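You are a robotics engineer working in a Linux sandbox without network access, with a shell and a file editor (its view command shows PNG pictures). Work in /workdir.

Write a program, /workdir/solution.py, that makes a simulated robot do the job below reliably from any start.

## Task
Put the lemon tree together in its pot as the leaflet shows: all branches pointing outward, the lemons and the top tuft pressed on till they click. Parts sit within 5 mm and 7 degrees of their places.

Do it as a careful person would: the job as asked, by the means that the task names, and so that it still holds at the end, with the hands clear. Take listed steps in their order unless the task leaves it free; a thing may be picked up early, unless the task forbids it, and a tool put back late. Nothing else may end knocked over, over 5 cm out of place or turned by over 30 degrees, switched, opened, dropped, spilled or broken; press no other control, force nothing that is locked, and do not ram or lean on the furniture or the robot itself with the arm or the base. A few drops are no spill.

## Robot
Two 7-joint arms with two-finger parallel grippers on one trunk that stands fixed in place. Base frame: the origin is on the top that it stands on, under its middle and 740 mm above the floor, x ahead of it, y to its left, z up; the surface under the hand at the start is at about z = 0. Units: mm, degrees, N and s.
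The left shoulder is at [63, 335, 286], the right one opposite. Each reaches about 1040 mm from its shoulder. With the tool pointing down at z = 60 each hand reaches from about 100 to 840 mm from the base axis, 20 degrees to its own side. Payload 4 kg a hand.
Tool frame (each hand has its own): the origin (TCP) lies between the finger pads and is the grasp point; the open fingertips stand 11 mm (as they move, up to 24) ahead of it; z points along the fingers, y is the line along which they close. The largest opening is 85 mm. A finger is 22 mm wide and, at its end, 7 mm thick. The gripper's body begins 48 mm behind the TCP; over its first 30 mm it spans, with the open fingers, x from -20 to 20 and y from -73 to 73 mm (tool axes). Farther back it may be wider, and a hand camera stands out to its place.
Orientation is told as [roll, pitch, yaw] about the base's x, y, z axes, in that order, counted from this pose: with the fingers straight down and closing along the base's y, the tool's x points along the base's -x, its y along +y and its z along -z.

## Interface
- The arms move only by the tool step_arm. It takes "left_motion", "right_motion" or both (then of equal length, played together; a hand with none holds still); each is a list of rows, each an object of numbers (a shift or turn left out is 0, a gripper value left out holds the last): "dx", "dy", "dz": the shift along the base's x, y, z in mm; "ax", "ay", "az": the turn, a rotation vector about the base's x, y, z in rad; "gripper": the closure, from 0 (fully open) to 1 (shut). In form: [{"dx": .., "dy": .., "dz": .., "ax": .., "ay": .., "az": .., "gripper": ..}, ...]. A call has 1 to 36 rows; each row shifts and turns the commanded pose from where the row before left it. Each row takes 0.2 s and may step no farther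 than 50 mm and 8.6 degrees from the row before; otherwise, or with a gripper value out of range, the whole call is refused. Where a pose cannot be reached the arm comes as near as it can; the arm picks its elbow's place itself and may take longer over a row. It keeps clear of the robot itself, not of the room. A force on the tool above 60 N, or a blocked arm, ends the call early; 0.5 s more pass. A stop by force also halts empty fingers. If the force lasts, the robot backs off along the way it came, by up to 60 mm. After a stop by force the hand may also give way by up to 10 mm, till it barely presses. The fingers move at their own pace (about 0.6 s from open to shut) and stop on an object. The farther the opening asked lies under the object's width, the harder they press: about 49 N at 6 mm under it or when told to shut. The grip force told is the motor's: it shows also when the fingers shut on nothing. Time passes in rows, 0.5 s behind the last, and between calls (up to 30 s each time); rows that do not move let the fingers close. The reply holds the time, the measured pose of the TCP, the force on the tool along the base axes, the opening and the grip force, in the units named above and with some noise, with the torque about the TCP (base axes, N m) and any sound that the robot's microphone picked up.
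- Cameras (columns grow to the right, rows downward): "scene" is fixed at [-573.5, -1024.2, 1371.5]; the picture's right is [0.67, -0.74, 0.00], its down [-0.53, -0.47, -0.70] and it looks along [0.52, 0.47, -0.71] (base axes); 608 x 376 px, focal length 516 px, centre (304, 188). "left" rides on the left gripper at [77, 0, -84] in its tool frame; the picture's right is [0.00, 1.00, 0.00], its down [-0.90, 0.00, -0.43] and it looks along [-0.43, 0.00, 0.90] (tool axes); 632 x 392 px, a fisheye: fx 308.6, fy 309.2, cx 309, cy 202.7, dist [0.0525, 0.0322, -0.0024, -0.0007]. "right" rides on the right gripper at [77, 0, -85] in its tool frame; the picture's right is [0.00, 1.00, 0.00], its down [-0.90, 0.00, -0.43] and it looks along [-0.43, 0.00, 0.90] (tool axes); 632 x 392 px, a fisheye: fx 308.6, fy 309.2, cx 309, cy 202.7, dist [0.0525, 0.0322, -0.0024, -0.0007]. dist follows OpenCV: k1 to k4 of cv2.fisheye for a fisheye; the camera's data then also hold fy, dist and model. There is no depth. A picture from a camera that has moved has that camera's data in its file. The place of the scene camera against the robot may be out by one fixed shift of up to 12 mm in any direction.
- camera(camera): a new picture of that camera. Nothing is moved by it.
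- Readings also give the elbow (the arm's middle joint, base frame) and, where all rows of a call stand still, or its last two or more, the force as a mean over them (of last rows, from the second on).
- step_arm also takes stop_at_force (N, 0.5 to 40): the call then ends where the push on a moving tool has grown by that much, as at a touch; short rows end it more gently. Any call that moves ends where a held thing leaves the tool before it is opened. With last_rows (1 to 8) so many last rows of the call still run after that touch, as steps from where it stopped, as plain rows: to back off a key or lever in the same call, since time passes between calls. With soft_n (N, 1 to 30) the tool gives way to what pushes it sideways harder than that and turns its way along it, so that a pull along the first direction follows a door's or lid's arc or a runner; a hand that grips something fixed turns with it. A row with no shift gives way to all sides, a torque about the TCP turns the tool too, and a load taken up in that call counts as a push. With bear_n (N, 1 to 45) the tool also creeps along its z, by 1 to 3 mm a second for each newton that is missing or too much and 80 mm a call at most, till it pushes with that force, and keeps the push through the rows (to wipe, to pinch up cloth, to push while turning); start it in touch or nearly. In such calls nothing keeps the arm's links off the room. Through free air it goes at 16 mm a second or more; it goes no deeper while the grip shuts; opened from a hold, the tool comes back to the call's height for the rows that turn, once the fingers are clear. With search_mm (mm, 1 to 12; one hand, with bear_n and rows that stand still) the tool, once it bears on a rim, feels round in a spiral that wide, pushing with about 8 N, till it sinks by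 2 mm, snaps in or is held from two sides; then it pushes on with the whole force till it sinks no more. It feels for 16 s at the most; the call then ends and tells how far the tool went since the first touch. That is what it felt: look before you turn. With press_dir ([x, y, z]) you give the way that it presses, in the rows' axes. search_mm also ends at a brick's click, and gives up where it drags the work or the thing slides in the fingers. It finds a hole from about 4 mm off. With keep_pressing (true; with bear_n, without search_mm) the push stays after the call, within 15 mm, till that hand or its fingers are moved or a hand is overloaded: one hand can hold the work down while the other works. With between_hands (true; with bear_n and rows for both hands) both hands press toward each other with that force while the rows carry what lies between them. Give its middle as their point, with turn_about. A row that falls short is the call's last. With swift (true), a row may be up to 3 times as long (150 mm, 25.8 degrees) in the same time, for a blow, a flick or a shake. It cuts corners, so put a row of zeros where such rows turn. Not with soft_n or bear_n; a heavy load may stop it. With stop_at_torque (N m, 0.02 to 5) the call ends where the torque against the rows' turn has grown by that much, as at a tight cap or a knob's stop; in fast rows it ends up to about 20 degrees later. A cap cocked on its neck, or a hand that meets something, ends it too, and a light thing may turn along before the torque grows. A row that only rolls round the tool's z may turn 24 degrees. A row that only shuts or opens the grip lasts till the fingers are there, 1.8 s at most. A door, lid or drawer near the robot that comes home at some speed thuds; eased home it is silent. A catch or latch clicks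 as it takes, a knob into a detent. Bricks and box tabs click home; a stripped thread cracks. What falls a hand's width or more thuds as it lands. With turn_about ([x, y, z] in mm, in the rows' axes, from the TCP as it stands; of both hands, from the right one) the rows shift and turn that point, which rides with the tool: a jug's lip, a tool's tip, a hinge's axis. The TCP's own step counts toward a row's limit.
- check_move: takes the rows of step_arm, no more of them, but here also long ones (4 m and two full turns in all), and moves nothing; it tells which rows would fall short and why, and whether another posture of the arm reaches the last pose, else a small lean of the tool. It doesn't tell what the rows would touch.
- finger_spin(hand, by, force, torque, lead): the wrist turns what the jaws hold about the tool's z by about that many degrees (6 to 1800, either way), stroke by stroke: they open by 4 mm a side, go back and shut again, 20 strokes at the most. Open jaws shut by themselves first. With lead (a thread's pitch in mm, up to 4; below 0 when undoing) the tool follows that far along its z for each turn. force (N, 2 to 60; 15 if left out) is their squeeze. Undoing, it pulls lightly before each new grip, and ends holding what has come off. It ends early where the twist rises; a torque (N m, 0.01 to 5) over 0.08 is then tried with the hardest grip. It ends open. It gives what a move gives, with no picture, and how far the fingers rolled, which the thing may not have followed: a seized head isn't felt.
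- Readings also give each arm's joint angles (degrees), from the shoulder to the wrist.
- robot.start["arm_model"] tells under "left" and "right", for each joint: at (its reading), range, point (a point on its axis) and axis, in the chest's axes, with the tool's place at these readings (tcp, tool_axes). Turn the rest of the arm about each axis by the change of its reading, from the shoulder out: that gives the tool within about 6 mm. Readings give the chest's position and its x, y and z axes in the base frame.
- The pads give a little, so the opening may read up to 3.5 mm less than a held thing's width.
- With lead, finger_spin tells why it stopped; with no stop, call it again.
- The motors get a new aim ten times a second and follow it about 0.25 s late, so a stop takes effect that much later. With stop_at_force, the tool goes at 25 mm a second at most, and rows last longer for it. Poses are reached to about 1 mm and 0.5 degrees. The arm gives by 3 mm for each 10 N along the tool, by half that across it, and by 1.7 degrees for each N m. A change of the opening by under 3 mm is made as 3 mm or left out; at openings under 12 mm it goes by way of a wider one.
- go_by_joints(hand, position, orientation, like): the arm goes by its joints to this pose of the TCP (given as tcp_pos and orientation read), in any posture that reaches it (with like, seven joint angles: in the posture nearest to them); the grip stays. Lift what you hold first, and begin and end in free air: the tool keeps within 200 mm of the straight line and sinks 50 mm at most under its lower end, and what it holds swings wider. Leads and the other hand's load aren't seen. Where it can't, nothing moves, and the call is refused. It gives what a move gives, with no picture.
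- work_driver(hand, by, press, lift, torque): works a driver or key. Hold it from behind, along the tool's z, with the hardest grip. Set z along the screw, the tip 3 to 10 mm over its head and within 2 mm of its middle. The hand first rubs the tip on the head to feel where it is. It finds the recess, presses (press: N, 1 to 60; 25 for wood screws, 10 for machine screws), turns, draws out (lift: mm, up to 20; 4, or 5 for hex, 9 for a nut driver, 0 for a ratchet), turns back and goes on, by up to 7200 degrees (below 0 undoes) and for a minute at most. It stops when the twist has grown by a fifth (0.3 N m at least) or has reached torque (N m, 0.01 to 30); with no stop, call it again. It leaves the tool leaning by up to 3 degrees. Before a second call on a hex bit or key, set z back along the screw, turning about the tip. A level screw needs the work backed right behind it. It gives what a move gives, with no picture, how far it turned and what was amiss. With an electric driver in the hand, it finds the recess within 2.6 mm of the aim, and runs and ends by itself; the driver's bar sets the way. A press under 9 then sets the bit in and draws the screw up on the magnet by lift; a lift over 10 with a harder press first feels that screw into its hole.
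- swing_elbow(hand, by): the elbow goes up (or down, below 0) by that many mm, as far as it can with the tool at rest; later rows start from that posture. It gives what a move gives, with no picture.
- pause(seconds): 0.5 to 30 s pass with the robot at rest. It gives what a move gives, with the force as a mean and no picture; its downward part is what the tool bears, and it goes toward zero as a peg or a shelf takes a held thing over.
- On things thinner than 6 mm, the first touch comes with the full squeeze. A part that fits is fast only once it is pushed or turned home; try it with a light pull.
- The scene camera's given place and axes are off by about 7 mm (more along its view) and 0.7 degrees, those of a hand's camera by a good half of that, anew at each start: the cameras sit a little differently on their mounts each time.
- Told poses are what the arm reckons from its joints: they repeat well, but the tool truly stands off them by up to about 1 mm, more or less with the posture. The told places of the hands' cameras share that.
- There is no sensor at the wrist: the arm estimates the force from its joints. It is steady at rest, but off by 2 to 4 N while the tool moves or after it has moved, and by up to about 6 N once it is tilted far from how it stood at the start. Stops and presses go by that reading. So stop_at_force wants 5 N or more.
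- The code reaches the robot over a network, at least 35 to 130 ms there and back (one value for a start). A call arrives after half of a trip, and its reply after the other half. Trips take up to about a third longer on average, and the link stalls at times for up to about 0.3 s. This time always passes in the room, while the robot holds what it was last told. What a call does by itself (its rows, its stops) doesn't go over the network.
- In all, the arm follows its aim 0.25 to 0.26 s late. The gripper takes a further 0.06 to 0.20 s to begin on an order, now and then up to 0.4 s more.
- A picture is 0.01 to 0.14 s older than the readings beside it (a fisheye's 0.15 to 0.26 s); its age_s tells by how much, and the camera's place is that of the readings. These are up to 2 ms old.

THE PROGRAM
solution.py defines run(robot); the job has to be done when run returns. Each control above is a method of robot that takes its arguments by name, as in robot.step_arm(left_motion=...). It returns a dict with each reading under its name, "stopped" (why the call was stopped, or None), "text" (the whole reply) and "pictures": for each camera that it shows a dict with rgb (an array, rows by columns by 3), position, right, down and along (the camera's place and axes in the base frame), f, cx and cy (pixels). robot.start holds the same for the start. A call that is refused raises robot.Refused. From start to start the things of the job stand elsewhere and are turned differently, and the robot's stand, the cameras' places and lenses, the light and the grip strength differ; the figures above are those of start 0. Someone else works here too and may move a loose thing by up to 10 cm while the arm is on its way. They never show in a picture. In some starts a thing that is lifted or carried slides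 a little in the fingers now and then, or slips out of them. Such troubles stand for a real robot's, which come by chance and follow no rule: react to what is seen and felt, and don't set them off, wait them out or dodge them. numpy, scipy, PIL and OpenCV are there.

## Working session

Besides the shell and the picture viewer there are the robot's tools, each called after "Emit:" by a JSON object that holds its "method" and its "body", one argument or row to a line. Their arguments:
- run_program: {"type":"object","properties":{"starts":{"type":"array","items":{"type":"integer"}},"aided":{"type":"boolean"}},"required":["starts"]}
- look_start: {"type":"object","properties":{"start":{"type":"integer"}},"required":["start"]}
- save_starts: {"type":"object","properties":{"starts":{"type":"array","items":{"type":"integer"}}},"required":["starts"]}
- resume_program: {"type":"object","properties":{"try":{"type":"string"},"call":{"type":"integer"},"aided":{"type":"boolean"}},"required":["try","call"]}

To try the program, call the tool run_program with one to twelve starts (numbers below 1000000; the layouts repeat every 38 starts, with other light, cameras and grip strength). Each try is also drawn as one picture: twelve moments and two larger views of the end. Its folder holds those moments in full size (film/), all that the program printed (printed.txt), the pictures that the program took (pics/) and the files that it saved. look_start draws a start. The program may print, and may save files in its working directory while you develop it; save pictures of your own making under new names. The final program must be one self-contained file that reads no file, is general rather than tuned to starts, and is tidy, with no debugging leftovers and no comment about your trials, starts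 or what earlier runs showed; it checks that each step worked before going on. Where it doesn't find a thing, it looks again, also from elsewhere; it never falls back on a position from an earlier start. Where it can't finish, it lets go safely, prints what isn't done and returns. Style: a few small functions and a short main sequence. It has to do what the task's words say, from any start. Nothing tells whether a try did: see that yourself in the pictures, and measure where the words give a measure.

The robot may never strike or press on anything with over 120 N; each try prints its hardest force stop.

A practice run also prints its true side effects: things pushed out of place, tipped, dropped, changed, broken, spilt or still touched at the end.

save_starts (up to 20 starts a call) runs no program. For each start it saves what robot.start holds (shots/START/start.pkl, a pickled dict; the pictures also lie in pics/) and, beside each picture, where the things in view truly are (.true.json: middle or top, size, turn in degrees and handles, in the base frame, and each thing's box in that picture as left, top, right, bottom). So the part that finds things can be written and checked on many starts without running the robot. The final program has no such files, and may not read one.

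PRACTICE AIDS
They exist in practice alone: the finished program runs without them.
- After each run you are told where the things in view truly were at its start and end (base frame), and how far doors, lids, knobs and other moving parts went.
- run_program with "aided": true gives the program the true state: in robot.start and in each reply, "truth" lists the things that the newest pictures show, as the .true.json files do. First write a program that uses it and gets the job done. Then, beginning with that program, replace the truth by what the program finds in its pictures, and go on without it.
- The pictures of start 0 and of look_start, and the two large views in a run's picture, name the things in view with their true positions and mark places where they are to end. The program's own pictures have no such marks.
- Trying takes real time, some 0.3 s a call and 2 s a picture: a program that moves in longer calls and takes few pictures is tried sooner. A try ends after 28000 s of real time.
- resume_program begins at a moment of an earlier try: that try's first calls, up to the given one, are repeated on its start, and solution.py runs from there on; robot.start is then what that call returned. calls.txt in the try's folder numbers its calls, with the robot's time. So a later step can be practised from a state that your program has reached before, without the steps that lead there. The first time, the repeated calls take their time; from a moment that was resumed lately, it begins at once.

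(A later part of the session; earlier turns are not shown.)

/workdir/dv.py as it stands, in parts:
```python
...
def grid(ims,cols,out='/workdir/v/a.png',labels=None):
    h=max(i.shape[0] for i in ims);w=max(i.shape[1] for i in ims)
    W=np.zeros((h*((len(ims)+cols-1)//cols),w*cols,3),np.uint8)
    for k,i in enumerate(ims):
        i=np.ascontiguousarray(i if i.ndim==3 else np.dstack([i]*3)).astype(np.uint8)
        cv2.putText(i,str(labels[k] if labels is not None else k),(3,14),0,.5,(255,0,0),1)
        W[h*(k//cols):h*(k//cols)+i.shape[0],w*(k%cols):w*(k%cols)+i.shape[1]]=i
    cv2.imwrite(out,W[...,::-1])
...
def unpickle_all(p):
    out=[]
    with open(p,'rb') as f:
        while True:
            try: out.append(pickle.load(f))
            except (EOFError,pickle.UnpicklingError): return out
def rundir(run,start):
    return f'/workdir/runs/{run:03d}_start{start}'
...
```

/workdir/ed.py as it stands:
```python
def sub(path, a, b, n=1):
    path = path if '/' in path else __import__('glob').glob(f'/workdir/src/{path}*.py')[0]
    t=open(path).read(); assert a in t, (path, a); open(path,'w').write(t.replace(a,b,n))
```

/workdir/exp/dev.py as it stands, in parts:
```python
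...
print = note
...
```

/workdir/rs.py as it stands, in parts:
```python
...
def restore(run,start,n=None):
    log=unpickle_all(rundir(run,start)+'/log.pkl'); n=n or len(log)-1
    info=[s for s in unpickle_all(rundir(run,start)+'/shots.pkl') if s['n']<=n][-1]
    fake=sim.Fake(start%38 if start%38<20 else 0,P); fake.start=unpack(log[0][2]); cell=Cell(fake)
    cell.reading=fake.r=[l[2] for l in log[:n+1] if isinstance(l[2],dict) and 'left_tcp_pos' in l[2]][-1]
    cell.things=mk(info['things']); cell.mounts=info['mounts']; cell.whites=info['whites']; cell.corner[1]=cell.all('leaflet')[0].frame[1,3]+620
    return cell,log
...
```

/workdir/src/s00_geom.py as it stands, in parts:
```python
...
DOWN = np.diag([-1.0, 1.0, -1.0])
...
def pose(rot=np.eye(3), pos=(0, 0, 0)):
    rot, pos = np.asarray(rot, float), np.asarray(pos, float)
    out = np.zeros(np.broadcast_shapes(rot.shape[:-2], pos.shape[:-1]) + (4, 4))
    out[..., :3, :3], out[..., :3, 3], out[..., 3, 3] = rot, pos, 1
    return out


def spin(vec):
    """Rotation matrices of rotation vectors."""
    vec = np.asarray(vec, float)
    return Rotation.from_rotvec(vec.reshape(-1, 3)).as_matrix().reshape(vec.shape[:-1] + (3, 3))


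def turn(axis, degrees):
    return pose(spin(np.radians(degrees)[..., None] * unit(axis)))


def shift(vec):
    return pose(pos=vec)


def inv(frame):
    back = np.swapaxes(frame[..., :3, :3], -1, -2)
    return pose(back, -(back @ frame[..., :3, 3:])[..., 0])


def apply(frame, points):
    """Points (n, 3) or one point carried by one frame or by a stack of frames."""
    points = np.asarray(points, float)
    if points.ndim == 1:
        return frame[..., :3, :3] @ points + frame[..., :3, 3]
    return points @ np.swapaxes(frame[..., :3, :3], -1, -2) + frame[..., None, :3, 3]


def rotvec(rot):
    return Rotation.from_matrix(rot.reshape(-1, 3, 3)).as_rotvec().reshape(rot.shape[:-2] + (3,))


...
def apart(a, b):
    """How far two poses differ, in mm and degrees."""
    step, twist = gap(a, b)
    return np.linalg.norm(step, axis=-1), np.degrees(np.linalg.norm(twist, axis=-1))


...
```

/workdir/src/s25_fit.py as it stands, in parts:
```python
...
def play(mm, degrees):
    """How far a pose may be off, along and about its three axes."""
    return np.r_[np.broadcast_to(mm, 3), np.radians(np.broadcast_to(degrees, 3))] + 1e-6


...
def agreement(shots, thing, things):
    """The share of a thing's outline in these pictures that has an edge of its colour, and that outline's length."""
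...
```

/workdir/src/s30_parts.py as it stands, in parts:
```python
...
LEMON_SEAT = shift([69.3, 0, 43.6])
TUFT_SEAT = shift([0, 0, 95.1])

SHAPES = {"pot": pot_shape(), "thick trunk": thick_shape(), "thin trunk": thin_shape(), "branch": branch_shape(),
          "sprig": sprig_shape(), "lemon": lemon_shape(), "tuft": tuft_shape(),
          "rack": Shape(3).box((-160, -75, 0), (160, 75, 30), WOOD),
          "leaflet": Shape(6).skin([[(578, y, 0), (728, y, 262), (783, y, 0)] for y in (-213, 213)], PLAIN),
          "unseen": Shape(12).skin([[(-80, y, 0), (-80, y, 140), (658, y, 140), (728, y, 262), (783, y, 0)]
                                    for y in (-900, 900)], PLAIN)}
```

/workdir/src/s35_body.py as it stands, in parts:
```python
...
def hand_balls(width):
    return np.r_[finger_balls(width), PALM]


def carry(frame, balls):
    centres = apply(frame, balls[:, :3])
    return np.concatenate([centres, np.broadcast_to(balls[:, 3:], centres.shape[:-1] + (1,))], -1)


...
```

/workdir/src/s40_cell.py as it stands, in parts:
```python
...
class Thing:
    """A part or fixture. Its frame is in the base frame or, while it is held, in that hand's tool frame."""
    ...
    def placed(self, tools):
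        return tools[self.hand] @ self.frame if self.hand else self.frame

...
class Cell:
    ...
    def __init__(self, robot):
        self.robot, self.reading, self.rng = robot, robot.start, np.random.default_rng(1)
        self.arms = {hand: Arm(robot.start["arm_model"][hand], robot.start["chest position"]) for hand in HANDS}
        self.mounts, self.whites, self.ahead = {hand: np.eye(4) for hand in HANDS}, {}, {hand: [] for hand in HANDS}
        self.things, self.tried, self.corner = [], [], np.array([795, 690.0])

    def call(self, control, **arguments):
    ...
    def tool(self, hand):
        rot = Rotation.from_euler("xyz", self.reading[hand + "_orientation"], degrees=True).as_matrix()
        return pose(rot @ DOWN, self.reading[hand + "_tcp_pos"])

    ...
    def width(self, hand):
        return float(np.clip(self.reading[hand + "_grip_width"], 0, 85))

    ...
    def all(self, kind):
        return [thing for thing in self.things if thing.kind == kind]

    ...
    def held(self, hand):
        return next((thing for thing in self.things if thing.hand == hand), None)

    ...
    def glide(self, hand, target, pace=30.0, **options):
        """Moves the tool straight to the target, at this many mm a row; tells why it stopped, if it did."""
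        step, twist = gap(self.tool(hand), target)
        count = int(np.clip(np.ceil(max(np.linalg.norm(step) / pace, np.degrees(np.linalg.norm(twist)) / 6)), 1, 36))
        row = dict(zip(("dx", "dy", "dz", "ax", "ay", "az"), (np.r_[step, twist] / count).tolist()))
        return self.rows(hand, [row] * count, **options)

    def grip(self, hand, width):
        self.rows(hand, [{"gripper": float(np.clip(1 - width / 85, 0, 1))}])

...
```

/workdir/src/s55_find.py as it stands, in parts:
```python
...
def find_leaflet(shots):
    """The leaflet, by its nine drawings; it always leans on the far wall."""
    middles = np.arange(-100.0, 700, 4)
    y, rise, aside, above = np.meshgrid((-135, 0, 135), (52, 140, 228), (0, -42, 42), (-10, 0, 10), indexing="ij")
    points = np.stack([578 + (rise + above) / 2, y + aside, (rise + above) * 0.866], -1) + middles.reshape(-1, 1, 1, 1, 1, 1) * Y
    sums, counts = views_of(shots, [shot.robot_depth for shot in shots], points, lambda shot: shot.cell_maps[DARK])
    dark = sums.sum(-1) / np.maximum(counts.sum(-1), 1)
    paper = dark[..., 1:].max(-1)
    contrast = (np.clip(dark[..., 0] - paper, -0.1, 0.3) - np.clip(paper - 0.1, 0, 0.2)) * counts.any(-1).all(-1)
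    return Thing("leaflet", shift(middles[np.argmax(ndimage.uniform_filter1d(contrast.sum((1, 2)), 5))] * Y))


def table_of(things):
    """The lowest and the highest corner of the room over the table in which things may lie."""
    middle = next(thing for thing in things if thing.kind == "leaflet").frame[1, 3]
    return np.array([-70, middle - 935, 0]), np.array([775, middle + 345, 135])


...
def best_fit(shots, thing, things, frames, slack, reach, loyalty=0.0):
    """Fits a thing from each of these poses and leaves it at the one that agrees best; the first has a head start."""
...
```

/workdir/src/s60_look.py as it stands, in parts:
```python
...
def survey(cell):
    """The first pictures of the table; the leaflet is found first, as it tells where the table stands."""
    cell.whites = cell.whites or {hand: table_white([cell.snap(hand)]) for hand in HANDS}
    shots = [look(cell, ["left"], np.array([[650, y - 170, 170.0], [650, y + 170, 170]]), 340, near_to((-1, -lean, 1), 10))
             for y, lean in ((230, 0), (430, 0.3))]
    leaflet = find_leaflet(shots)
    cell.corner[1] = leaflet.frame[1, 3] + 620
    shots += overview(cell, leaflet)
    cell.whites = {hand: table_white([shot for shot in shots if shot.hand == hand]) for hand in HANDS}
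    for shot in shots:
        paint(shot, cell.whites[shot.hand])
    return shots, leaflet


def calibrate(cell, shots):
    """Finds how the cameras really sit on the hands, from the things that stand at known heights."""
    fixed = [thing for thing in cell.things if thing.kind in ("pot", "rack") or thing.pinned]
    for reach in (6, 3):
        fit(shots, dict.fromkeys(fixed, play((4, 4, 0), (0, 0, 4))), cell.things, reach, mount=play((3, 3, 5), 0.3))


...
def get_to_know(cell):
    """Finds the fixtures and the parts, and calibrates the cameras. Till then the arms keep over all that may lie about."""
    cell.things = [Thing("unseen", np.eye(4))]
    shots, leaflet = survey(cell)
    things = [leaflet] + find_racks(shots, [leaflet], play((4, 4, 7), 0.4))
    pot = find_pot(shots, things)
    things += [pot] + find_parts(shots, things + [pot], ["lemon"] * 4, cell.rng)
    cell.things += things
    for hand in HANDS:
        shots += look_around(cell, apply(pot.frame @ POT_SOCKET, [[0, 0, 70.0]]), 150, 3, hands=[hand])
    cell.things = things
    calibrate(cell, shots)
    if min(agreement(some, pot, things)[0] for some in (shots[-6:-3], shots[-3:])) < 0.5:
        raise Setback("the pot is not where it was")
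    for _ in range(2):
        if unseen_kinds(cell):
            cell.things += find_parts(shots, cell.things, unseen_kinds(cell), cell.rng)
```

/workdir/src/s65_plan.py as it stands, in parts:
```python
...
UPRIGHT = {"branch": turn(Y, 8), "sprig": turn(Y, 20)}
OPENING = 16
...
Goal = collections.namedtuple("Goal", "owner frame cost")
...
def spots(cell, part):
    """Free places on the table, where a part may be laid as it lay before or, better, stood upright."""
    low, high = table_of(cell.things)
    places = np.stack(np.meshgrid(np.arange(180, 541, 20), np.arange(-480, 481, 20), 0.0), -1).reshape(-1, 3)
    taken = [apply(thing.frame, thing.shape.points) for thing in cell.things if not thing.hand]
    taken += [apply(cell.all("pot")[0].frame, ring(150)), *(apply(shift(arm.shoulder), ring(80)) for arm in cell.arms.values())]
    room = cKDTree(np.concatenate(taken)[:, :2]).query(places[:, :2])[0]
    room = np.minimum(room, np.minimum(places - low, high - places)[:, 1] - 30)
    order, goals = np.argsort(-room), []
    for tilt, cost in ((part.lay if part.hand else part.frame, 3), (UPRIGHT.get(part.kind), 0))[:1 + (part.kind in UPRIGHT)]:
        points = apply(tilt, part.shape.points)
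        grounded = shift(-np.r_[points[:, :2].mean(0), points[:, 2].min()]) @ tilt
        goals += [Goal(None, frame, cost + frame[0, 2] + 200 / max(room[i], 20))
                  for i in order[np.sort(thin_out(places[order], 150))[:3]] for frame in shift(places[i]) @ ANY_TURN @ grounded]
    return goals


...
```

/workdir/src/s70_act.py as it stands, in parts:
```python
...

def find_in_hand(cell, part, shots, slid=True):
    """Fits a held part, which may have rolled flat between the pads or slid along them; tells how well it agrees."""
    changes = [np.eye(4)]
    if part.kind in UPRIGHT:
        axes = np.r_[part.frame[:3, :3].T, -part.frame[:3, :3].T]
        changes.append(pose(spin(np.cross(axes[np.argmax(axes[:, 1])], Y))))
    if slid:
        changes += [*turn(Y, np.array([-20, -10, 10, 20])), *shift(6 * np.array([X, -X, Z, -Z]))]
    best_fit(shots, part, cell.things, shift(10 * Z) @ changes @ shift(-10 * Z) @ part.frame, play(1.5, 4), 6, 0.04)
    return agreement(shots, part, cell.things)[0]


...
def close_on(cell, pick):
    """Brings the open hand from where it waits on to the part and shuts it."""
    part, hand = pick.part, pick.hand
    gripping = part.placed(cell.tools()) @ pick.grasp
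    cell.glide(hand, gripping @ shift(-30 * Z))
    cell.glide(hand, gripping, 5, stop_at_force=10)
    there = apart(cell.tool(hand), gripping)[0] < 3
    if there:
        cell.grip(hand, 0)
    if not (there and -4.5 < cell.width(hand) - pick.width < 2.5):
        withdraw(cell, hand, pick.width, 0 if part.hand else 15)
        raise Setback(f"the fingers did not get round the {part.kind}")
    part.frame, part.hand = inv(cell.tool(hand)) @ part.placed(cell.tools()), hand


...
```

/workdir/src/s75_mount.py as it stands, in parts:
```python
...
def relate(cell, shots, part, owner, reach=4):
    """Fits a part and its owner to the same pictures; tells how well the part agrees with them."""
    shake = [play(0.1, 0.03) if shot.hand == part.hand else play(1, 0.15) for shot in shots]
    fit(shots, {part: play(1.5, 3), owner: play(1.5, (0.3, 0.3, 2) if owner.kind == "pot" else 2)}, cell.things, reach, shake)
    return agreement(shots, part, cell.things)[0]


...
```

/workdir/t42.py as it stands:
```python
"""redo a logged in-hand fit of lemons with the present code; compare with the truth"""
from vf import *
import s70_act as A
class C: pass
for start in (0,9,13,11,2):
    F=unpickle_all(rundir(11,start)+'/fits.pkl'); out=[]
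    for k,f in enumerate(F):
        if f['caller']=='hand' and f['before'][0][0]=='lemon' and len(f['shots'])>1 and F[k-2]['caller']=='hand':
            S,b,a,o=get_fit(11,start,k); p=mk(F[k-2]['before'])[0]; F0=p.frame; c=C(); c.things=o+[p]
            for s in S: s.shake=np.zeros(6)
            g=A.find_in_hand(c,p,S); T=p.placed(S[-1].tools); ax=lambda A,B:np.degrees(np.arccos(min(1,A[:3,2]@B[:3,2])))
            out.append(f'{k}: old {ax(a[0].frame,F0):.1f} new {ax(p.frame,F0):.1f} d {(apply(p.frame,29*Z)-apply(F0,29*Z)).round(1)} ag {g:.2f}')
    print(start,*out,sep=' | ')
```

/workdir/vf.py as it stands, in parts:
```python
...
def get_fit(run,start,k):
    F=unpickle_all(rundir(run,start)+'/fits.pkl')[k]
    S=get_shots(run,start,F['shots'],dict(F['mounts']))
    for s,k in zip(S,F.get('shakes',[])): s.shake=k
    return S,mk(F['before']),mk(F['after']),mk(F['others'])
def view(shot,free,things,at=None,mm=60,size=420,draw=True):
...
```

```bash
cd /workdir; export OMP_NUM_THREADS=1 OPENBLAS_NUM_THREADS=1; cat > e2.py <<'E'
from ed import sub
sub('s70','''def find_in_hand(cell, part, shots, slid=True):''','''def held_play(part):
    """How far a held part may be off; a lemon's outline tells little of its tilt, so that is hardly changed."""
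    return play(1.5, 0.25 if part.kind == "lemon" else 4)


def find_in_hand(cell, part, shots, slid=True):''')
sub('s70','''    best_fit(shots, part, cell.things, shift(10 * Z) @ changes @ shift(-10 * Z) @ part.frame, play(1.5, 4), 6, 0.04)
''','''    frames = shift(10 * Z) @ changes @ shift(-10 * Z) @ part.frame
    best_fit(shots, part, cell.things, frames, held_play(part), 6, 0.12 if part.kind == "lemon" else 0.04)
''')
sub('s75','{part: play(1.5, 3), owner:','{part: held_play(part), owner:')
# the table's place
sub('s55','''    middles = np.arange(-100.0, 700, 4)
''','''    places = np.stack(np.meshgrid(np.arange(-120.0, 71, 5), np.arange(-100, 700, 5), 0), -1)
''')
sub('s55','''    points = np.stack([578 + (rise + above) / 2, y + aside, (rise + above) * 0.866], -1) + middles.reshape(-1, 1, 1, 1, 1, 1) * Y
''','''    points = np.stack([568 + (rise + above) / 2, y + aside, (rise + above) * 0.866], -1) + places.reshape(-1, 1, 1, 1, 1, 3)
''')
sub('s55','''    return Thing("leaflet", shift(middles[np.argmax(ndimage.uniform_filter1d(contrast.sum((1, 2)), 5))] * Y))
''','''    scores = ndimage.uniform_filter(contrast.sum((1, 2)).reshape(places.shape[:2]), 3)
    return Thing("leaflet", shift(places.reshape(-1, 3)[np.argmax(scores)]))
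''')
sub('s55','''    """The leaflet, by its nine drawings; it always leans on the far wall."""''','''    """The leaflet, by its nine drawings; it always stands at the same place on the table, by the far wall."""''')
sub('s55','''    middle = next(thing for thing in things if thing.kind == "leaflet").frame[1, 3]
    return np.array([-70, middle - 935, 0]), np.array([775, middle + 345, 135])
''','''    return apply(next(thing for thing in things if thing.kind == "leaflet").frame, [[-70, -935, 0], [775, 345, 135]])
''')
sub('s60','''    cell.corner[1] = leaflet.frame[1, 3] + 620
''','''    cell.corner, cell.things[0].frame = apply(leaflet.frame, WALLS)[:2], shift(leaflet.frame[0, 3] * X)
''')
sub('s60','''    cell.things = [Thing("unseen", np.eye(4))]
''','''    cell.things = [Thing("unseen", shift(-70 * X))]
''')
sub('s60','''    calibrate(cell, shots)
    if min''','''    calibrate(cell, shots)
    leaflet.frame = find_leaflet(shots[:8]).frame
    cell.corner = apply(leaflet.frame, WALLS)[:2]
    if min''')
sub('s30','''TUFT_SEAT = shift([0, 0, 95.1])
''','''TUFT_SEAT = shift([0, 0, 95.1])
# The corner of the room, in the leaflet's frame.
WALLS = (788, 620, 0)
''')
sub('s30','(-80, y, 0), (-80, y, 140)','(-110, y, 0), (-110, y, 140)')
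sub('s40','np.array([795, 690.0])','np.array([720, 690.0])')
sub('./rs.py',"cell.corner[1]=cell.all('leaflet')[0].frame[1,3]+620","cell.corner=apply(cell.all('leaflet')[0].frame,WALLS)[:2]")
sub('s40','''    def grip(self, hand, width):''','''    def settle(self, hand, target, pace, **options):
        """Glides to the target, and once more for what is left, as a stretched arm lags; tells why it stopped, if it did."""
        stop = self.glide(hand, target, pace, **options)
        if stop or sum(apart(self.tool(hand), target)) < 1:
            return stop
        self.call("pause", seconds=0.5)
        return self.glide(hand, target, 2, **options)

    def grip(self, hand, width):''')
sub('s70','''    cell.glide(hand, gripping @ shift(-30 * Z))
    cell.glide(hand, gripping, 5, stop_at_force=10)
''','''    cell.settle(hand, gripping @ shift(-30 * Z), 15)
    cell.settle(hand, gripping, 5, stop_at_force=10)
''')
E
python3 e2.py; python3 t42.py; cat > t43.py <<'E'
"""statistics of glide errors in free air, from logs"""
from dv import *
from s40_cell import *
E=[]
for start in (0,2,9,11,13):
    log=unpickle_all(rundir(11,start)+'/log.pkl'); prev=log[0][2]
    T=lambda r,h:pose(Rotation.from_euler('xyz',r[h+'_orientation'],degrees=True).as_matrix()@DOWN,r[h+'_tcp_pos'])
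    for n,(name,kw,r) in enumerate(log):
        if isinstance(r,str) or 'left_tcp_pos' not in r: continue
        if name=='step_arm' and not r['stopped']:
            h='left' if 'left_motion' in kw else 'right'; m=kw[h+'_motion']
            if 'dx' in m[0] and np.linalg.norm(r[h+'_contact_force'])<8 and np.linalg.norm(prev[h+'_contact_force'])<8:
                d=np.array([m[0][k] for k in('dx','dy','dz','ax','ay','az')])*len(m); A=T(prev,h); B=pose(spin(d[3:])@A[:3,:3],A[:3,3]+d[:3])
                E.append((start,n,*apart(T(r,h),B),np.linalg.norm(d[:3])/len(m),r[h+'_joint angles'][3],r[h+'_joint angles'][5]))
        prev=r
E=np.array(E); print(len(E),np.percentile(E[:,2],[10,50,75,90,99]),np.percentile(E[:,3],[10,50,75,90,99])); print(E[np.argsort(-E[:,2])[:14]])
E
python3 t43.py
```

```text
0 | 56: old 2.3 new 0.1 d [ 0.6  0.8 -0.7] ag 0.94 | 66: old 9.7 new 0.0 d [ 0.5  1.4 -1. ] ag 0.85 | 85: old 1.5 new 0.1 d [0.6 0.3 0.3] ag 0.64 | 95: old 1.9 new 0.1 d [ 0.2  0.3 -0.5] ag 0.82
9 | 57: old 0.2 new 0.0 d [ 0.5  1.1 -0.8] ag 0.92 | 67: old 19.1 new 0.0 d [0.9 0.2 0. ] ag 0.87 | 79: old 0.8 new 0.1 d [-0.5 -0.3  0.3] ag 0.81 | 89: old 4.7 new 0.1 d [ 1.2 -0.1 -0.7] ag 0.88
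13 | 56: old 7.2 new 0.1 d [ 1.7 -0.6  0.1] ag 0.90 | 66: old 1.6 new 0.1 d [-0.1  0.9  0.6] ag 0.89 | 77: old 0.2 new 0.0 d [-0.2  0.9  0.1] ag 0.87 | 87: old 1.6 new 0.1 d [-0.9  0.1  0.4] ag 0.91
11 | 56: old 0.4 new 0.1 d [ 0.2  0.5 -1. ] ag 0.86 | 66: old 2.4 new 0.1 d [ 0.2 -0.6 -1. ] ag 0.92 | 76: old 1.2 new 0.1 d [-0.  -0.2 -0.6] ag 0.92 | 86: old 3.5 new 0.1 d [-0.1  0.9 -1.3] ag 0.89
2 | 59: old 2.0 new 0.1 d [ 2.5  0.  -1.3] ag 0.98 | 69: old 0.7 new 0.1 d [ 1.  -0.6  0.1] ag 0.82 | 79: old 3.9 new 0.1 d [ 0.4 -0.5 -1.2] ag 0.94 | 91: old 2.5 new 0.1 d [-0.8  0.8  0.5] ag 0.93
859 [0.32 0.71 0.99 1.59 3.49] [0.   0.2  0.34 0.44 0.61]
[[   2.   1021.      5.15    0.91    3.47   51.6    94.7 ]
 [  11.    904.      4.69    0.63    3.87   66.1    83.7 ]
 [   9.    457.      4.17    0.11    2.6    60.5    69.  ]
 [  11.    719.      3.84    0.31    2.87   76.3    85.3 ]
 [  13.    692.      3.67    0.39    2.89   75.7    47.8 ]
 [  11.    778.      3.59    0.62    2.9    84.5    66.7 ]
 [   2.    578.      3.59    0.4     4.63   35.     61.5 ]
 [  11.    233.      3.58    0.2     2.87   55.4    47.7 ]
 [   0.    267.      3.51    0.15    2.89   69.4    68.  ]
 [   9.    670.      3.47    0.24    2.89   87.5    48.1 ]
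 [   0.    440.      3.46    0.24    3.75   95.3    71.8 ]
 [   0.    215.      3.44    0.44    2.89  109.5    50.1 ]
 [  11.    336.      3.44    0.26    2.82   77.1    79.9 ]
 [   9.    218.      3.42    0.22    2.87   75.8    90.6 ]]
```

```bash
cd /workdir; export OMP_NUM_THREADS=1 OPENBLAS_NUM_THREADS=1; cat > e3.py <<'E'
from ed import sub
sub('s40','sum(apart(self.tool(hand), target)) < 1:','sum(apart(self.tool(hand), target)) < 1.5:')
sub('s65','''    for tilt, cost in ((part.lay if part.hand else part.frame, 3), (UPRIGHT.get(part.kind), 0))[:1 + (part.kind in UPRIGHT)]:
        points = apply(tilt, part.shape.points)
        grounded = shift(-np.r_[points[:, :2].mean(0), points[:, 2].min()]) @ tilt
        goals += [Goal(None, frame, cost + frame[0, 2] + 200 / max(room[i], 20))
''','''    tilts = [(part.lay if part.hand else part.frame, 3)] + [(UPRIGHT[part.kind], 0) for _ in {part.kind} & set(UPRIGHT)]
    tilts += [(turn(Y, lean) @ pose(DOWN) @ part.frame, 12) for lean in (0, -35, 35) if part.hand]
    for tilt, cost in tilts:
        points, drop = apply(tilt, part.shape.points), 0
        if part.hand:
            fingers = carry(tilt @ inv(part.frame), hand_balls(cell.width(part.hand) + OPENING))
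            drop = max(0, points[:, 2].min() - (fingers[:, 2] - fingers[:, 3]).min() + 1)
        grounded = shift(-np.r_[points[:, :2].mean(0), points[:, 2].min() - drop]) @ tilt
        goals += [Goal(None, frame, cost + drop + frame[0, 2] + 200 / max(room[i], 20))
''')
sub('s65','''    """Free places on the table, where a part may be laid as it lay before or, better, stood upright."""''','''    """Free places on the table, where a part may be stood upright, laid as it lay before or, at worst, as it is held."""''')
sub('s65','[(UPRIGHT[part.kind], 0) for _ in {part.kind} & set(UPRIGHT)]','([(UPRIGHT[part.kind], 0)] if part.kind in UPRIGHT else [])')
E
python3 e3.py; awk '/^\[(88[0-9]|89[0-9]|90[0-9]) /' runs/011_start9/notes.txt | cut -c1-170; awk '/^\[(87[0-9]|88[0-9]|89[0-9]|90[0-5]) /' runs/011_start11/notes.txt | cut -c1-170
cat > t44.py <<'E'
"""redo a logged relate fit with the present code"""
from vf import *
import s75_mount as A, sys
class C: pass
run=int(sys.argv[1]); ims=[]
for arg in sys.argv[2:]:
    start,k=map(int,arg.split(':'))
    S,b,a,o=get_fit(run,start,k); p,w=a; c=C(); c.things=o+a; rel=lambda:inv(w.frame)@p.placed(S[-1].tools); R0=rel()
    for s in S: s.shake=np.zeros(6)
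    for _ in range(2): g=A.relate(c,S,p,w)
    D=inv(R0)@rel(); print(arg,len(S),'tip moves',D[:3,3].round(1),np.degrees(rotvec(D[:3,:3])).round(1),'ag',round(g,2),[round(agreement([s],w,c.things)[0],2) for s in S])
    at=apply(p.placed(S[-1].tools),-4*Z)
    ims+=[view(s,[p,w],o,at=at,mm=35,size=400) for s in S[-4:]]
grid(ims,4)
E
```

```text
[885 t=1419 r=1668 c=254]   fit142 follow_tree lemon 0.6mm 0.4d ag=0.81/0.97
[885 t=1419 r=1668 c=255]   fit143 in hand 1.1mm 2.2d ag=0.69 0.62/0.72
[885 t=1419 r=1669 c=255]   fit144 relate sprig 0.1mm 0.6d ag=0.61/0.72 thin trunk 0.6mm 0.6d ag=0.00/0.55
[894 t=1430 r=1684 c=257]   fit145 relate sprig 2.5mm 2.4d ag=0.70/0.60/0.85 thin trunk 0.3mm 0.8d ag=0.55/0.56/0.64
[899 t=1434 r=1689 c=258]   fit146 relate sprig 0.4mm 0.7d ag=0.85/0.84/0.70 thin trunk 0.6mm 0.6d ag=0.63/0.62/0.71
[899 t=1434 r=1689 c=258]  aimed off [-0.3  0.1 31.6] tilt 0.1 F [-0.9 -0.8  2.8] w 7.7 truth d=[ 2.6  0.6 -1.7] tilt 2/4
[903 t=1455 r=1728 c=258]   SEARCH ['the right tool went since the first touch: [2.4, 0.2, -0.3]']
[907 t=1458 r=1734 c=258]   fit147 relate sprig 0.7mm 2.7d ag=0.77/0.00 thin trunk 0.7mm 1.4d ag=0.73/0.85
[909 t=1461 r=1738 c=258] Trying again, as the sprig did not go in.
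[909 t=1461 r=1738 c=258] -- mount right cost 3.6 tool tilt 6
[870 t=1522 r=1690 c=241]  held right cost 1.1 w 9.5->7.7 tool tilt 29 skew 0 grip 45.9
[873 t=1526 r=1694 c=241]   fit137 in hand 0.5mm 4.8d ag=0.48 0.48
[873 t=1526 r=1694 c=241] -- mount right cost 0.2 tool tilt 8
[881 t=1541 r=1713 c=243]   fit138 follow_tree lemon 0.2mm 0.3d ag=0.57/0.51
[881 t=1541 r=1714 c=244]   fit139 in hand 1.0mm 3.5d ag=0.75 0.64/0.80
[881 t=1541 r=1714 c=244]   fit140 relate sprig 0.5mm 0.2d ag=0.57/0.77 thin trunk 1.2mm 0.9d ag=0.67/0.72
[890 t=1554 r=1732 c=245]   fit141 relate sprig 0.6mm 2.0d ag=0.85/0.00/0.38 thin trunk 0.8mm 0.5d ag=0.73/0.69/0.69
[895 t=1558 r=1738 c=245]   fit142 relate sprig 0.5mm 0.7d ag=0.37/0.38/0.32 thin trunk 0.4mm 0.3d ag=0.69/0.60/0.73
[895 t=1558 r=1738 c=245]  aimed off [ 0.5 -0.1 30.5] tilt 0.7 F [-1.1 -0.8  0.8] w 7.7 truth d=[-2.7 -1.2 -0.1] tilt 4/3
[899 t=1579 r=1778 c=245]   SEARCH ['the right tool went since the first touch: [1.4, 0.9, -0.5]']
[903 t=1582 r=1784 c=246]   fit143 relate sprig 2.0mm 2.2d ag=0.41/0.00 thin trunk 1.3mm 2.4d ag=0.62/0.70
[905 t=1585 r=1788 c=246] Trying again, as the sprig did not go in.
[905 t=1585 r=1788 c=246] -- mount right cost 0.2 tool tilt 9
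```

```bash
cd /workdir && ls && wc -l src/*.py && ls runs
```

```text
build.py
dv.py
e1.py
e2.py
e3.py
ed.py
exp
g1.py
g2.py
g3.py
g4.py
g5.py
g6.py
g7.py
g8.py
g9.py
geo.py
mont.py
mount0.pkl
pics
rs.py
runs
shots
showlog.py
sim.py
solution.py
src
start0
t1.py
t10.py
t11.py
t12.py
t13.py
t14.py
t15.py
t16.py
t2.py
t20.py
t21.py
t22.py
t23.py
t24.py
t25.py
t3.py
t30.py
t31.py
t32.py
t33.py
t34.py
t35.py
t36.py
t37.py
t38.py
t39.py
t4.py
t40.py
t41.py
t42.py
t43.py
t44.py
t5.py
t6.py
t7.py
t8.py
t9.py
tmp
v
vf.py
    96 src/s00_geom.py
    74 src/s10_kin.py
   136 src/s15_shape.py
    65 src/s20_view.py
   150 src/s25_fit.py
    89 src/s30_parts.py
   201 src/s35_body.py
   182 src/s40_cell.py
    42 src/s45_colour.py
   204 src/s55_find.py
   144 src/s60_look.py
   269 src/s65_plan.py
   133 src/s70_act.py
   137 src/s75_mount.py
    54 src/s80_search.py
   127 src/s90_main.py
  2103 total
002_start0
003_start0
004_start0
005_start1
005_start11
005_start13
005_start15
005_start18
005_start19
005_start2
005_start3
005_start4
005_start6
005_start7
005_start9
006_start0
006_start11
006_start7
006_start9
007_start0
007_start11
007_start7
007_start9
008_start0
008_start11
008_start7
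008_start9
009_start0
009_start7
009_start9
010_start0
011_start0
011_start11
011_start13
011_start2
011_start6
011_start9
```

```bash
cd /workdir && cat src/s00_geom.py src/s10_kin.py src/s15_shape.py
```

```text
import collections
import contextlib
import functools
import itertools

import cv2
import numpy as np
from scipy import ndimage
from scipy.sparse import csgraph
from scipy.spatial import cKDTree
from scipy.spatial.transform import Rotation

HANDS = ("left", "right")
X, Y, Z = np.eye(3)
DOWN = np.diag([-1.0, 1.0, -1.0])


class Setback(Exception):
    """A step did not work; it may be tried again."""


class NoWay(Setback):
    """An arm cannot get to a posture."""


# ---------------------------------------------------------------- poses (4 x 4, mm)

def unit(v):
    v = np.asarray(v, float)
    return v / np.maximum(np.linalg.norm(v, axis=-1, keepdims=True), 1e-9)


def pose(rot=np.eye(3), pos=(0, 0, 0)):
    rot, pos = np.asarray(rot, float), np.asarray(pos, float)
    out = np.zeros(np.broadcast_shapes(rot.shape[:-2], pos.shape[:-1]) + (4, 4))
    out[..., :3, :3], out[..., :3, 3], out[..., 3, 3] = rot, pos, 1
    return out


def spin(vec):
    """Rotation matrices of rotation vectors."""
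    vec = np.asarray(vec, float)
    return Rotation.from_rotvec(vec.reshape(-1, 3)).as_matrix().reshape(vec.shape[:-1] + (3, 3))


def turn(axis, degrees):
    return pose(spin(np.radians(degrees)[..., None] * unit(axis)))


def shift(vec):
    return pose(pos=vec)


def inv(frame):
    back = np.swapaxes(frame[..., :3, :3], -1, -2)
    return pose(back, -(back @ frame[..., :3, 3:])[..., 0])


def apply(frame, points):
    """Points (n, 3) or one point carried by one frame or by a stack of frames."""
    points = np.asarray(points, float)
    if points.ndim == 1:
        return frame[..., :3, :3] @ points + frame[..., :3, 3]
    return points @ np.swapaxes(frame[..., :3, :3], -1, -2) + frame[..., None, :3, 3]


def rotvec(rot):
    return Rotation.from_matrix(rot.reshape(-1, 3, 3)).as_rotvec().reshape(rot.shape[:-2] + (3,))


def gap(a, b):
    """The shift and the rotation vector, both in base axes, that lead from pose a to pose b."""
    return b[..., :3, 3] - a[..., :3, 3], rotvec(b[..., :3, :3] @ np.swapaxes(a[..., :3, :3], -1, -2))


def apart(a, b):
    """How far two poses differ, in mm and degrees."""
    step, twist = gap(a, b)
    return np.linalg.norm(step, axis=-1), np.degrees(np.linalg.norm(twist, axis=-1))


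def between(a, b, shares):
    step, twist = gap(a, b)
    shares = np.asarray(shares, float)[..., None]
    return pose(spin(shares * twist) @ a[:3, :3], a[:3, 3] + shares * step)


def frame_from(z, y, pos=(0, 0, 0)):
    """The frame with this z axis and a y axis as near to y as may be."""
    z = unit(z)
    x = unit(np.cross(y, z))
    return pose(np.stack(np.broadcast_arrays(x, np.cross(z, x), z), -1), pos)


def wrap(angle, period=2 * np.pi):
    return (angle + period / 2) % period - period / 2
from s00_geom import *


# ---------------------------------------------------------------- arm kinematics

def euler_zyz(rot, sign):
    """Angles a, b, c with rot = Rz(a) Ry(b) Rz(c), where b has the given sign."""
    return (np.arctan2(sign * rot[..., 1, 2], sign * rot[..., 0, 2]),
            sign * np.arccos(np.clip(rot[..., 2, 2], -1, 1)),
            np.arctan2(sign * rot[..., 2, 1], -sign * rot[..., 2, 0]))


class Arm:
    """Forward and inverse kinematics of one arm; joint angles are in rad."""

    def __init__(self, model, chest):
        self.limits = np.radians(model["range"])
        self.points, self.axes, back = [], [], shift(chest)
        for point, axis, at in zip(np.array(model["point"]), unit(model["axis"]), model["at"]):
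            self.points.append(apply(back, point))
            self.axes.append(back[:3, :3] @ axis)
            back = back @ shift(point) @ turn(axis, -at) @ shift(-point)
        self.tool = back @ frame_from(model["tool_axes"][2], model["tool_axes"][1], model["tcp"])
        self.points, self.axes = np.array(self.points), np.array(self.axes)
        self.signs = np.sign(self.axes.sum(1))
        self.shoulder = np.r_[self.points[0, :2], self.points[1, 2]]
        self.upper, self.fore, self.hand = np.diff(np.r_[self.points[[1, 3, 5], 2], self.tool[2, 3]])

    def chain(self, q):
        """Joint points, joint axes and the tool's pose."""
        rot, pos, points, axes = np.eye(3), np.zeros(q.shape[:-1] + (3,)), [], []
        for i, (point, axis) in enumerate(zip(self.points, self.axes)):
            cross = np.cross(np.eye(3), axis)
            angle = q[..., i, None, None]
            points.append(rot @ point + pos)
            rot = rot @ (np.eye(3) + np.sin(angle) * cross + (1 - np.cos(angle)) * (cross @ cross))
            axes.append(rot @ axis)
            pos = points[-1] - rot @ point
        return np.stack(points, -2), np.stack(axes, -2), pose(rot, pos) @ self.tool

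    def polish(self, q, target, rounds=3):
        """The postures next to q that reach the targets, and how far they stay off."""
        for _ in range(rounds):
            points, axes, tool = self.chain(q)
            step, twist = gap(tool, target)
            jac = np.concatenate([np.cross(axes, tool[..., None, :3, 3] - points) / 300, axes], -1)
            miss = np.concatenate([step / 300, twist], -1)[..., None]
            q = q + (jac @ np.linalg.solve(np.swapaxes(jac, -1, -2) @ jac + 1e-4 * np.eye(6), miss))[..., 0]
        mm, degrees = apart(self.chain(q)[2], target)
        return q, mm + degrees

    def postures(self, targets, swivels=np.arange(-90, 91, 15)):
        """For n tool poses, (n, m, 7) postures that about reach them; NaN where none does."""
        reach = (targets[:, :3, 3] - self.hand * targets[:, :3, 2] - self.shoulder)[:, None]
        length = np.linalg.norm(reach, axis=-1)
        with np.errstate(invalid="ignore"):
            bend = np.arccos((length ** 2 - self.upper ** 2 - self.fore ** 2) / (2 * self.upper * self.fore))
        rise = np.nan_to_num(np.arctan2(self.fore * np.sin(bend), self.upper + self.fore * np.cos(bend)))
        along = unit(reach)
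        side = unit(np.cross(Z, along))
        angle = np.radians(swivels)[None, :, None]
        hinge = np.cos(angle) * side + np.sin(angle) * np.cross(along, side)
        limb = np.cos(rise)[..., None] * along + np.sin(rise)[..., None] * np.cross(along, hinge)
        upper = frame_from(limb, hinge)[..., :3, :3]
        fore = upper @ spin(np.nan_to_num(bend)[..., None] * Y)
        wrist = np.swapaxes(fore, -1, -2) @ (targets[:, None, :3, :3] @ self.tool[:3, :3].T)
        found = [np.stack(np.broadcast_arrays(*euler_zyz(upper, a), bend, *euler_zyz(wrist, b)), -1)
                 for a in (1, -1) for b in (1, -1)]
        return np.concatenate(found, 1) * self.signs

    def margin(self, q):
        """Degrees left to the nearest joint limit."""
        room = np.minimum(q - self.limits[:, 0], self.limits[:, 1] - q).min(-1)
        return np.nan_to_num(np.degrees(room), nan=-99)
from s10_kin import *


# ---------------------------------------------------------------- shapes

BARK, LEAF, PEEL, WOOD, MOSS, DARK, PLAIN = range(7)


def ring(radius, sides=24):
    angle = np.arange(sides) * 2 * np.pi / sides
    return radius * np.c_[np.cos(angle), np.sin(angle), np.zeros(sides)]


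def square(width, depth=None):
    return np.array([[1, 1, 0], [-1, 1, 0], [-1, -1, 0], [1, -1, 0]]) * [width / 2, (depth or width) / 2, 0]


def spread(a, b, spacing):
    """Evenly spaced points on the segments from a to b, and the segment that each lies on."""
    counts = np.maximum(1, np.ceil(np.linalg.norm(b - a, axis=1) / spacing)).astype(int)
    index = np.repeat(np.arange(len(a)), counts)
    share = (np.arange(len(index)) - np.repeat(np.cumsum(counts) - counts, counts) + 0.5) / counts[index]
    return a[index] + share[:, None] * (b - a)[index], index, share, counts[index]


def thin_out(points, spacing):
    """Indices of one point for each cell of this size."""
    cells = np.floor(points / spacing).astype(np.int64) @ [1 << 40, 1 << 20, 1]
    return np.unique(cells, return_index=True)[1]


def cover(grid, spacing):
    """Points all over a grid of quadrangles."""
    a, b, c, d = (v.reshape(-1, 3) for v in (grid[:-1, :-1], grid[1:, :-1], grid[:-1, 1:], grid[1:, 1:]))
    left, i, share, _ = spread(a, b, spacing * 0.7)
    points = spread(left, c[i] + share[:, None] * (d - c)[i], spacing * 0.7)[0]
    return points[thin_out(points, spacing)]


def scattered(points, count):
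    """So many of the points, as far from each other as may be."""
    chosen, dist = [], np.linalg.norm(points - points.mean(0), axis=1)
    for _ in range(count):
        chosen.append(points[np.argmax(dist)])
        dist = np.minimum(dist, np.linalg.norm(points - chosen[-1], axis=1))
    return np.array(chosen)


class Shape:
    """A rigid form: coloured surface points, and edge samples that show where their two faces part."""

    def __init__(self, grain=1.5):
        self.grain, self.cores, self.halo = grain, {}, []
        self.points, self.colours = np.zeros((0, 3)), np.zeros(0, int)
        self.edges, self.edge_colours = np.zeros((0, 5, 3)), np.zeros(0, int)

    def balls(self):
        centres = self.points[thin_out(self.points, 6)]
        return np.c_[centres, np.full(len(centres), 2.5)]

    def probes(self):
        """Points well inside the form and just outside it, with their colours and weights."""
        main, halo = min(self.cores), np.concatenate(self.halo)
        halo = halo[cKDTree(self.points).query(halo)[0] > 6]
        groups = [(scattered(np.concatenate(core), 20), colour, 1 / len(self.cores)) for colour, core in self.cores.items()]
        groups.append((scattered(halo, 20), main, -0.5))
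        points, colours, weights = zip(*groups)
        return np.concatenate(points), np.repeat(colours, 20), np.repeat(weights, 20) / 20

    def add_edges(self, a, b, out, face1, face2, colour):
        a, b, out, face1, face2 = (v.reshape(-1, 3) for v in np.broadcast_arrays(a, b, out, face1, face2))
        place, i, _, counts = spread(a, b, 1.7 * self.grain)
        rows = np.stack([place, (b - a)[i] / counts[:, None], out[i], face1[i], face2[i]], 1)
        self.edges = np.concatenate([self.edges, rows])
        self.edge_colours = np.r_[self.edge_colours, np.full(len(rows), colour)]

    def add_surface(self, grid, colour):
        points = cover(grid, self.grain)
        self.points, self.colours = np.r_[self.points, points], np.r_[self.colours, np.full(len(points), colour)]

    def skin(self, rings, colour):
        """A closed body through a row of rings, which run anticlockwise about its length."""
        rings = np.array(rings, float)
        centres = rings.mean(1, keepdims=True)
        if colour in (BARK, PEEL):
            self.cores.setdefault(colour, []).append(cover(0.55 * rings + 0.45 * centres, 3))
            self.halo.append(cover(rings + 9 * unit(rings - centres), 5))
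        rings = np.concatenate([rings[:1] * 0.01 + centres[:1] * 0.99, rings, rings[-1:] * 0.01 + centres[-1:] * 0.99])
        ahead = np.roll(rings, -1, 1)
        self.add_surface(np.concatenate([rings, rings[:, :1]], 1), colour)
        if colour != PLAIN:
            faces = unit(np.cross(ahead[1:] - rings[:-1], rings[1:] - ahead[:-1]))
            beside = np.roll(faces, 1, 1)[1:-1]
            self.add_edges(rings[1:-2], rings[2:-1], faces[1:-1] + beside, faces[1:-1], beside, colour)
            self.add_edges(rings[1:-1], ahead[1:-1], faces[:-1] + faces[1:], faces[:-1], faces[1:], colour)
        return self

    def lathe(self, profile, colour, at=(0, 0, 0), sides=24):
        return self.skin([ring(radius, sides) + z * Z + at for z, radius in profile], colour)

    def box(self, low, high, colour):
        low, high = np.array(low, float), np.array(high, float)
        base = square(*(high - low)[:2]) + (low + high) / 2 * [1, 1, 0]
        return self.skin([base + low[2] * Z, base + high[2] * Z], colour)

    def tenon(self, width, length, chamfer):
        return self.skin([square(width - 2 * chamfer) - length * Z, square(width) - (length - 2 * chamfer) * Z,
                          square(width)], BARK)

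    def stem(self, path):
        """A round stem through rows of x, z and radius."""
        centres = np.array([[x, 0, z] for x, z, _ in path], float)
        frames = frame_from(np.gradient(centres, axis=0), Y, centres)
        return self.skin([apply(frame, ring(row[2], 16)) for frame, row in zip(frames, path)], BARK)

    def mark(self, outline, dark_inside=True):
        """The border between a dark and a light patch on a level face."""
        ahead = np.roll(outline, -1, 0)
        out = np.cross(ahead - outline, Z) * (1 if dark_inside else -1)
        self.add_edges(outline, ahead, out, Z, -Z, DARK)
        return self

    def leaf(self, base, tip, width, arch, roll=0.0, cup=0.0):
        """A pointed leaf, arched along its midrib and cupped across it."""
        base, tip = np.array(base, float), np.array(tip, float)
        side, up = (frame_from(tip - base, np.cross(Z, tip - base)) @ turn(Z, roll))[:3, [1, 0]].T * [[1], [-1]]
        t, across = np.linspace(0, 1, 13)[:, None, None], np.linspace(-1, 1, 5)[None, :, None]
        half = width / 2 * np.sin(np.pi * t ** 0.85) ** 0.8
        grid = base + t * (tip - base) + 4 * t * (1 - t) * arch * up + half * (across * side + cup * abs(across) * up)
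        self.add_surface(grid, LEAF)
        self.cores.setdefault(LEAF, []).append(grid[2:10, 2])
        for rim, sign in ((grid[:, 0], -1), (grid[:, -1], 1)):
            self.add_edges(rim[1:-1], rim[2:], sign * side, up, -up, LEAF)
        return self
```

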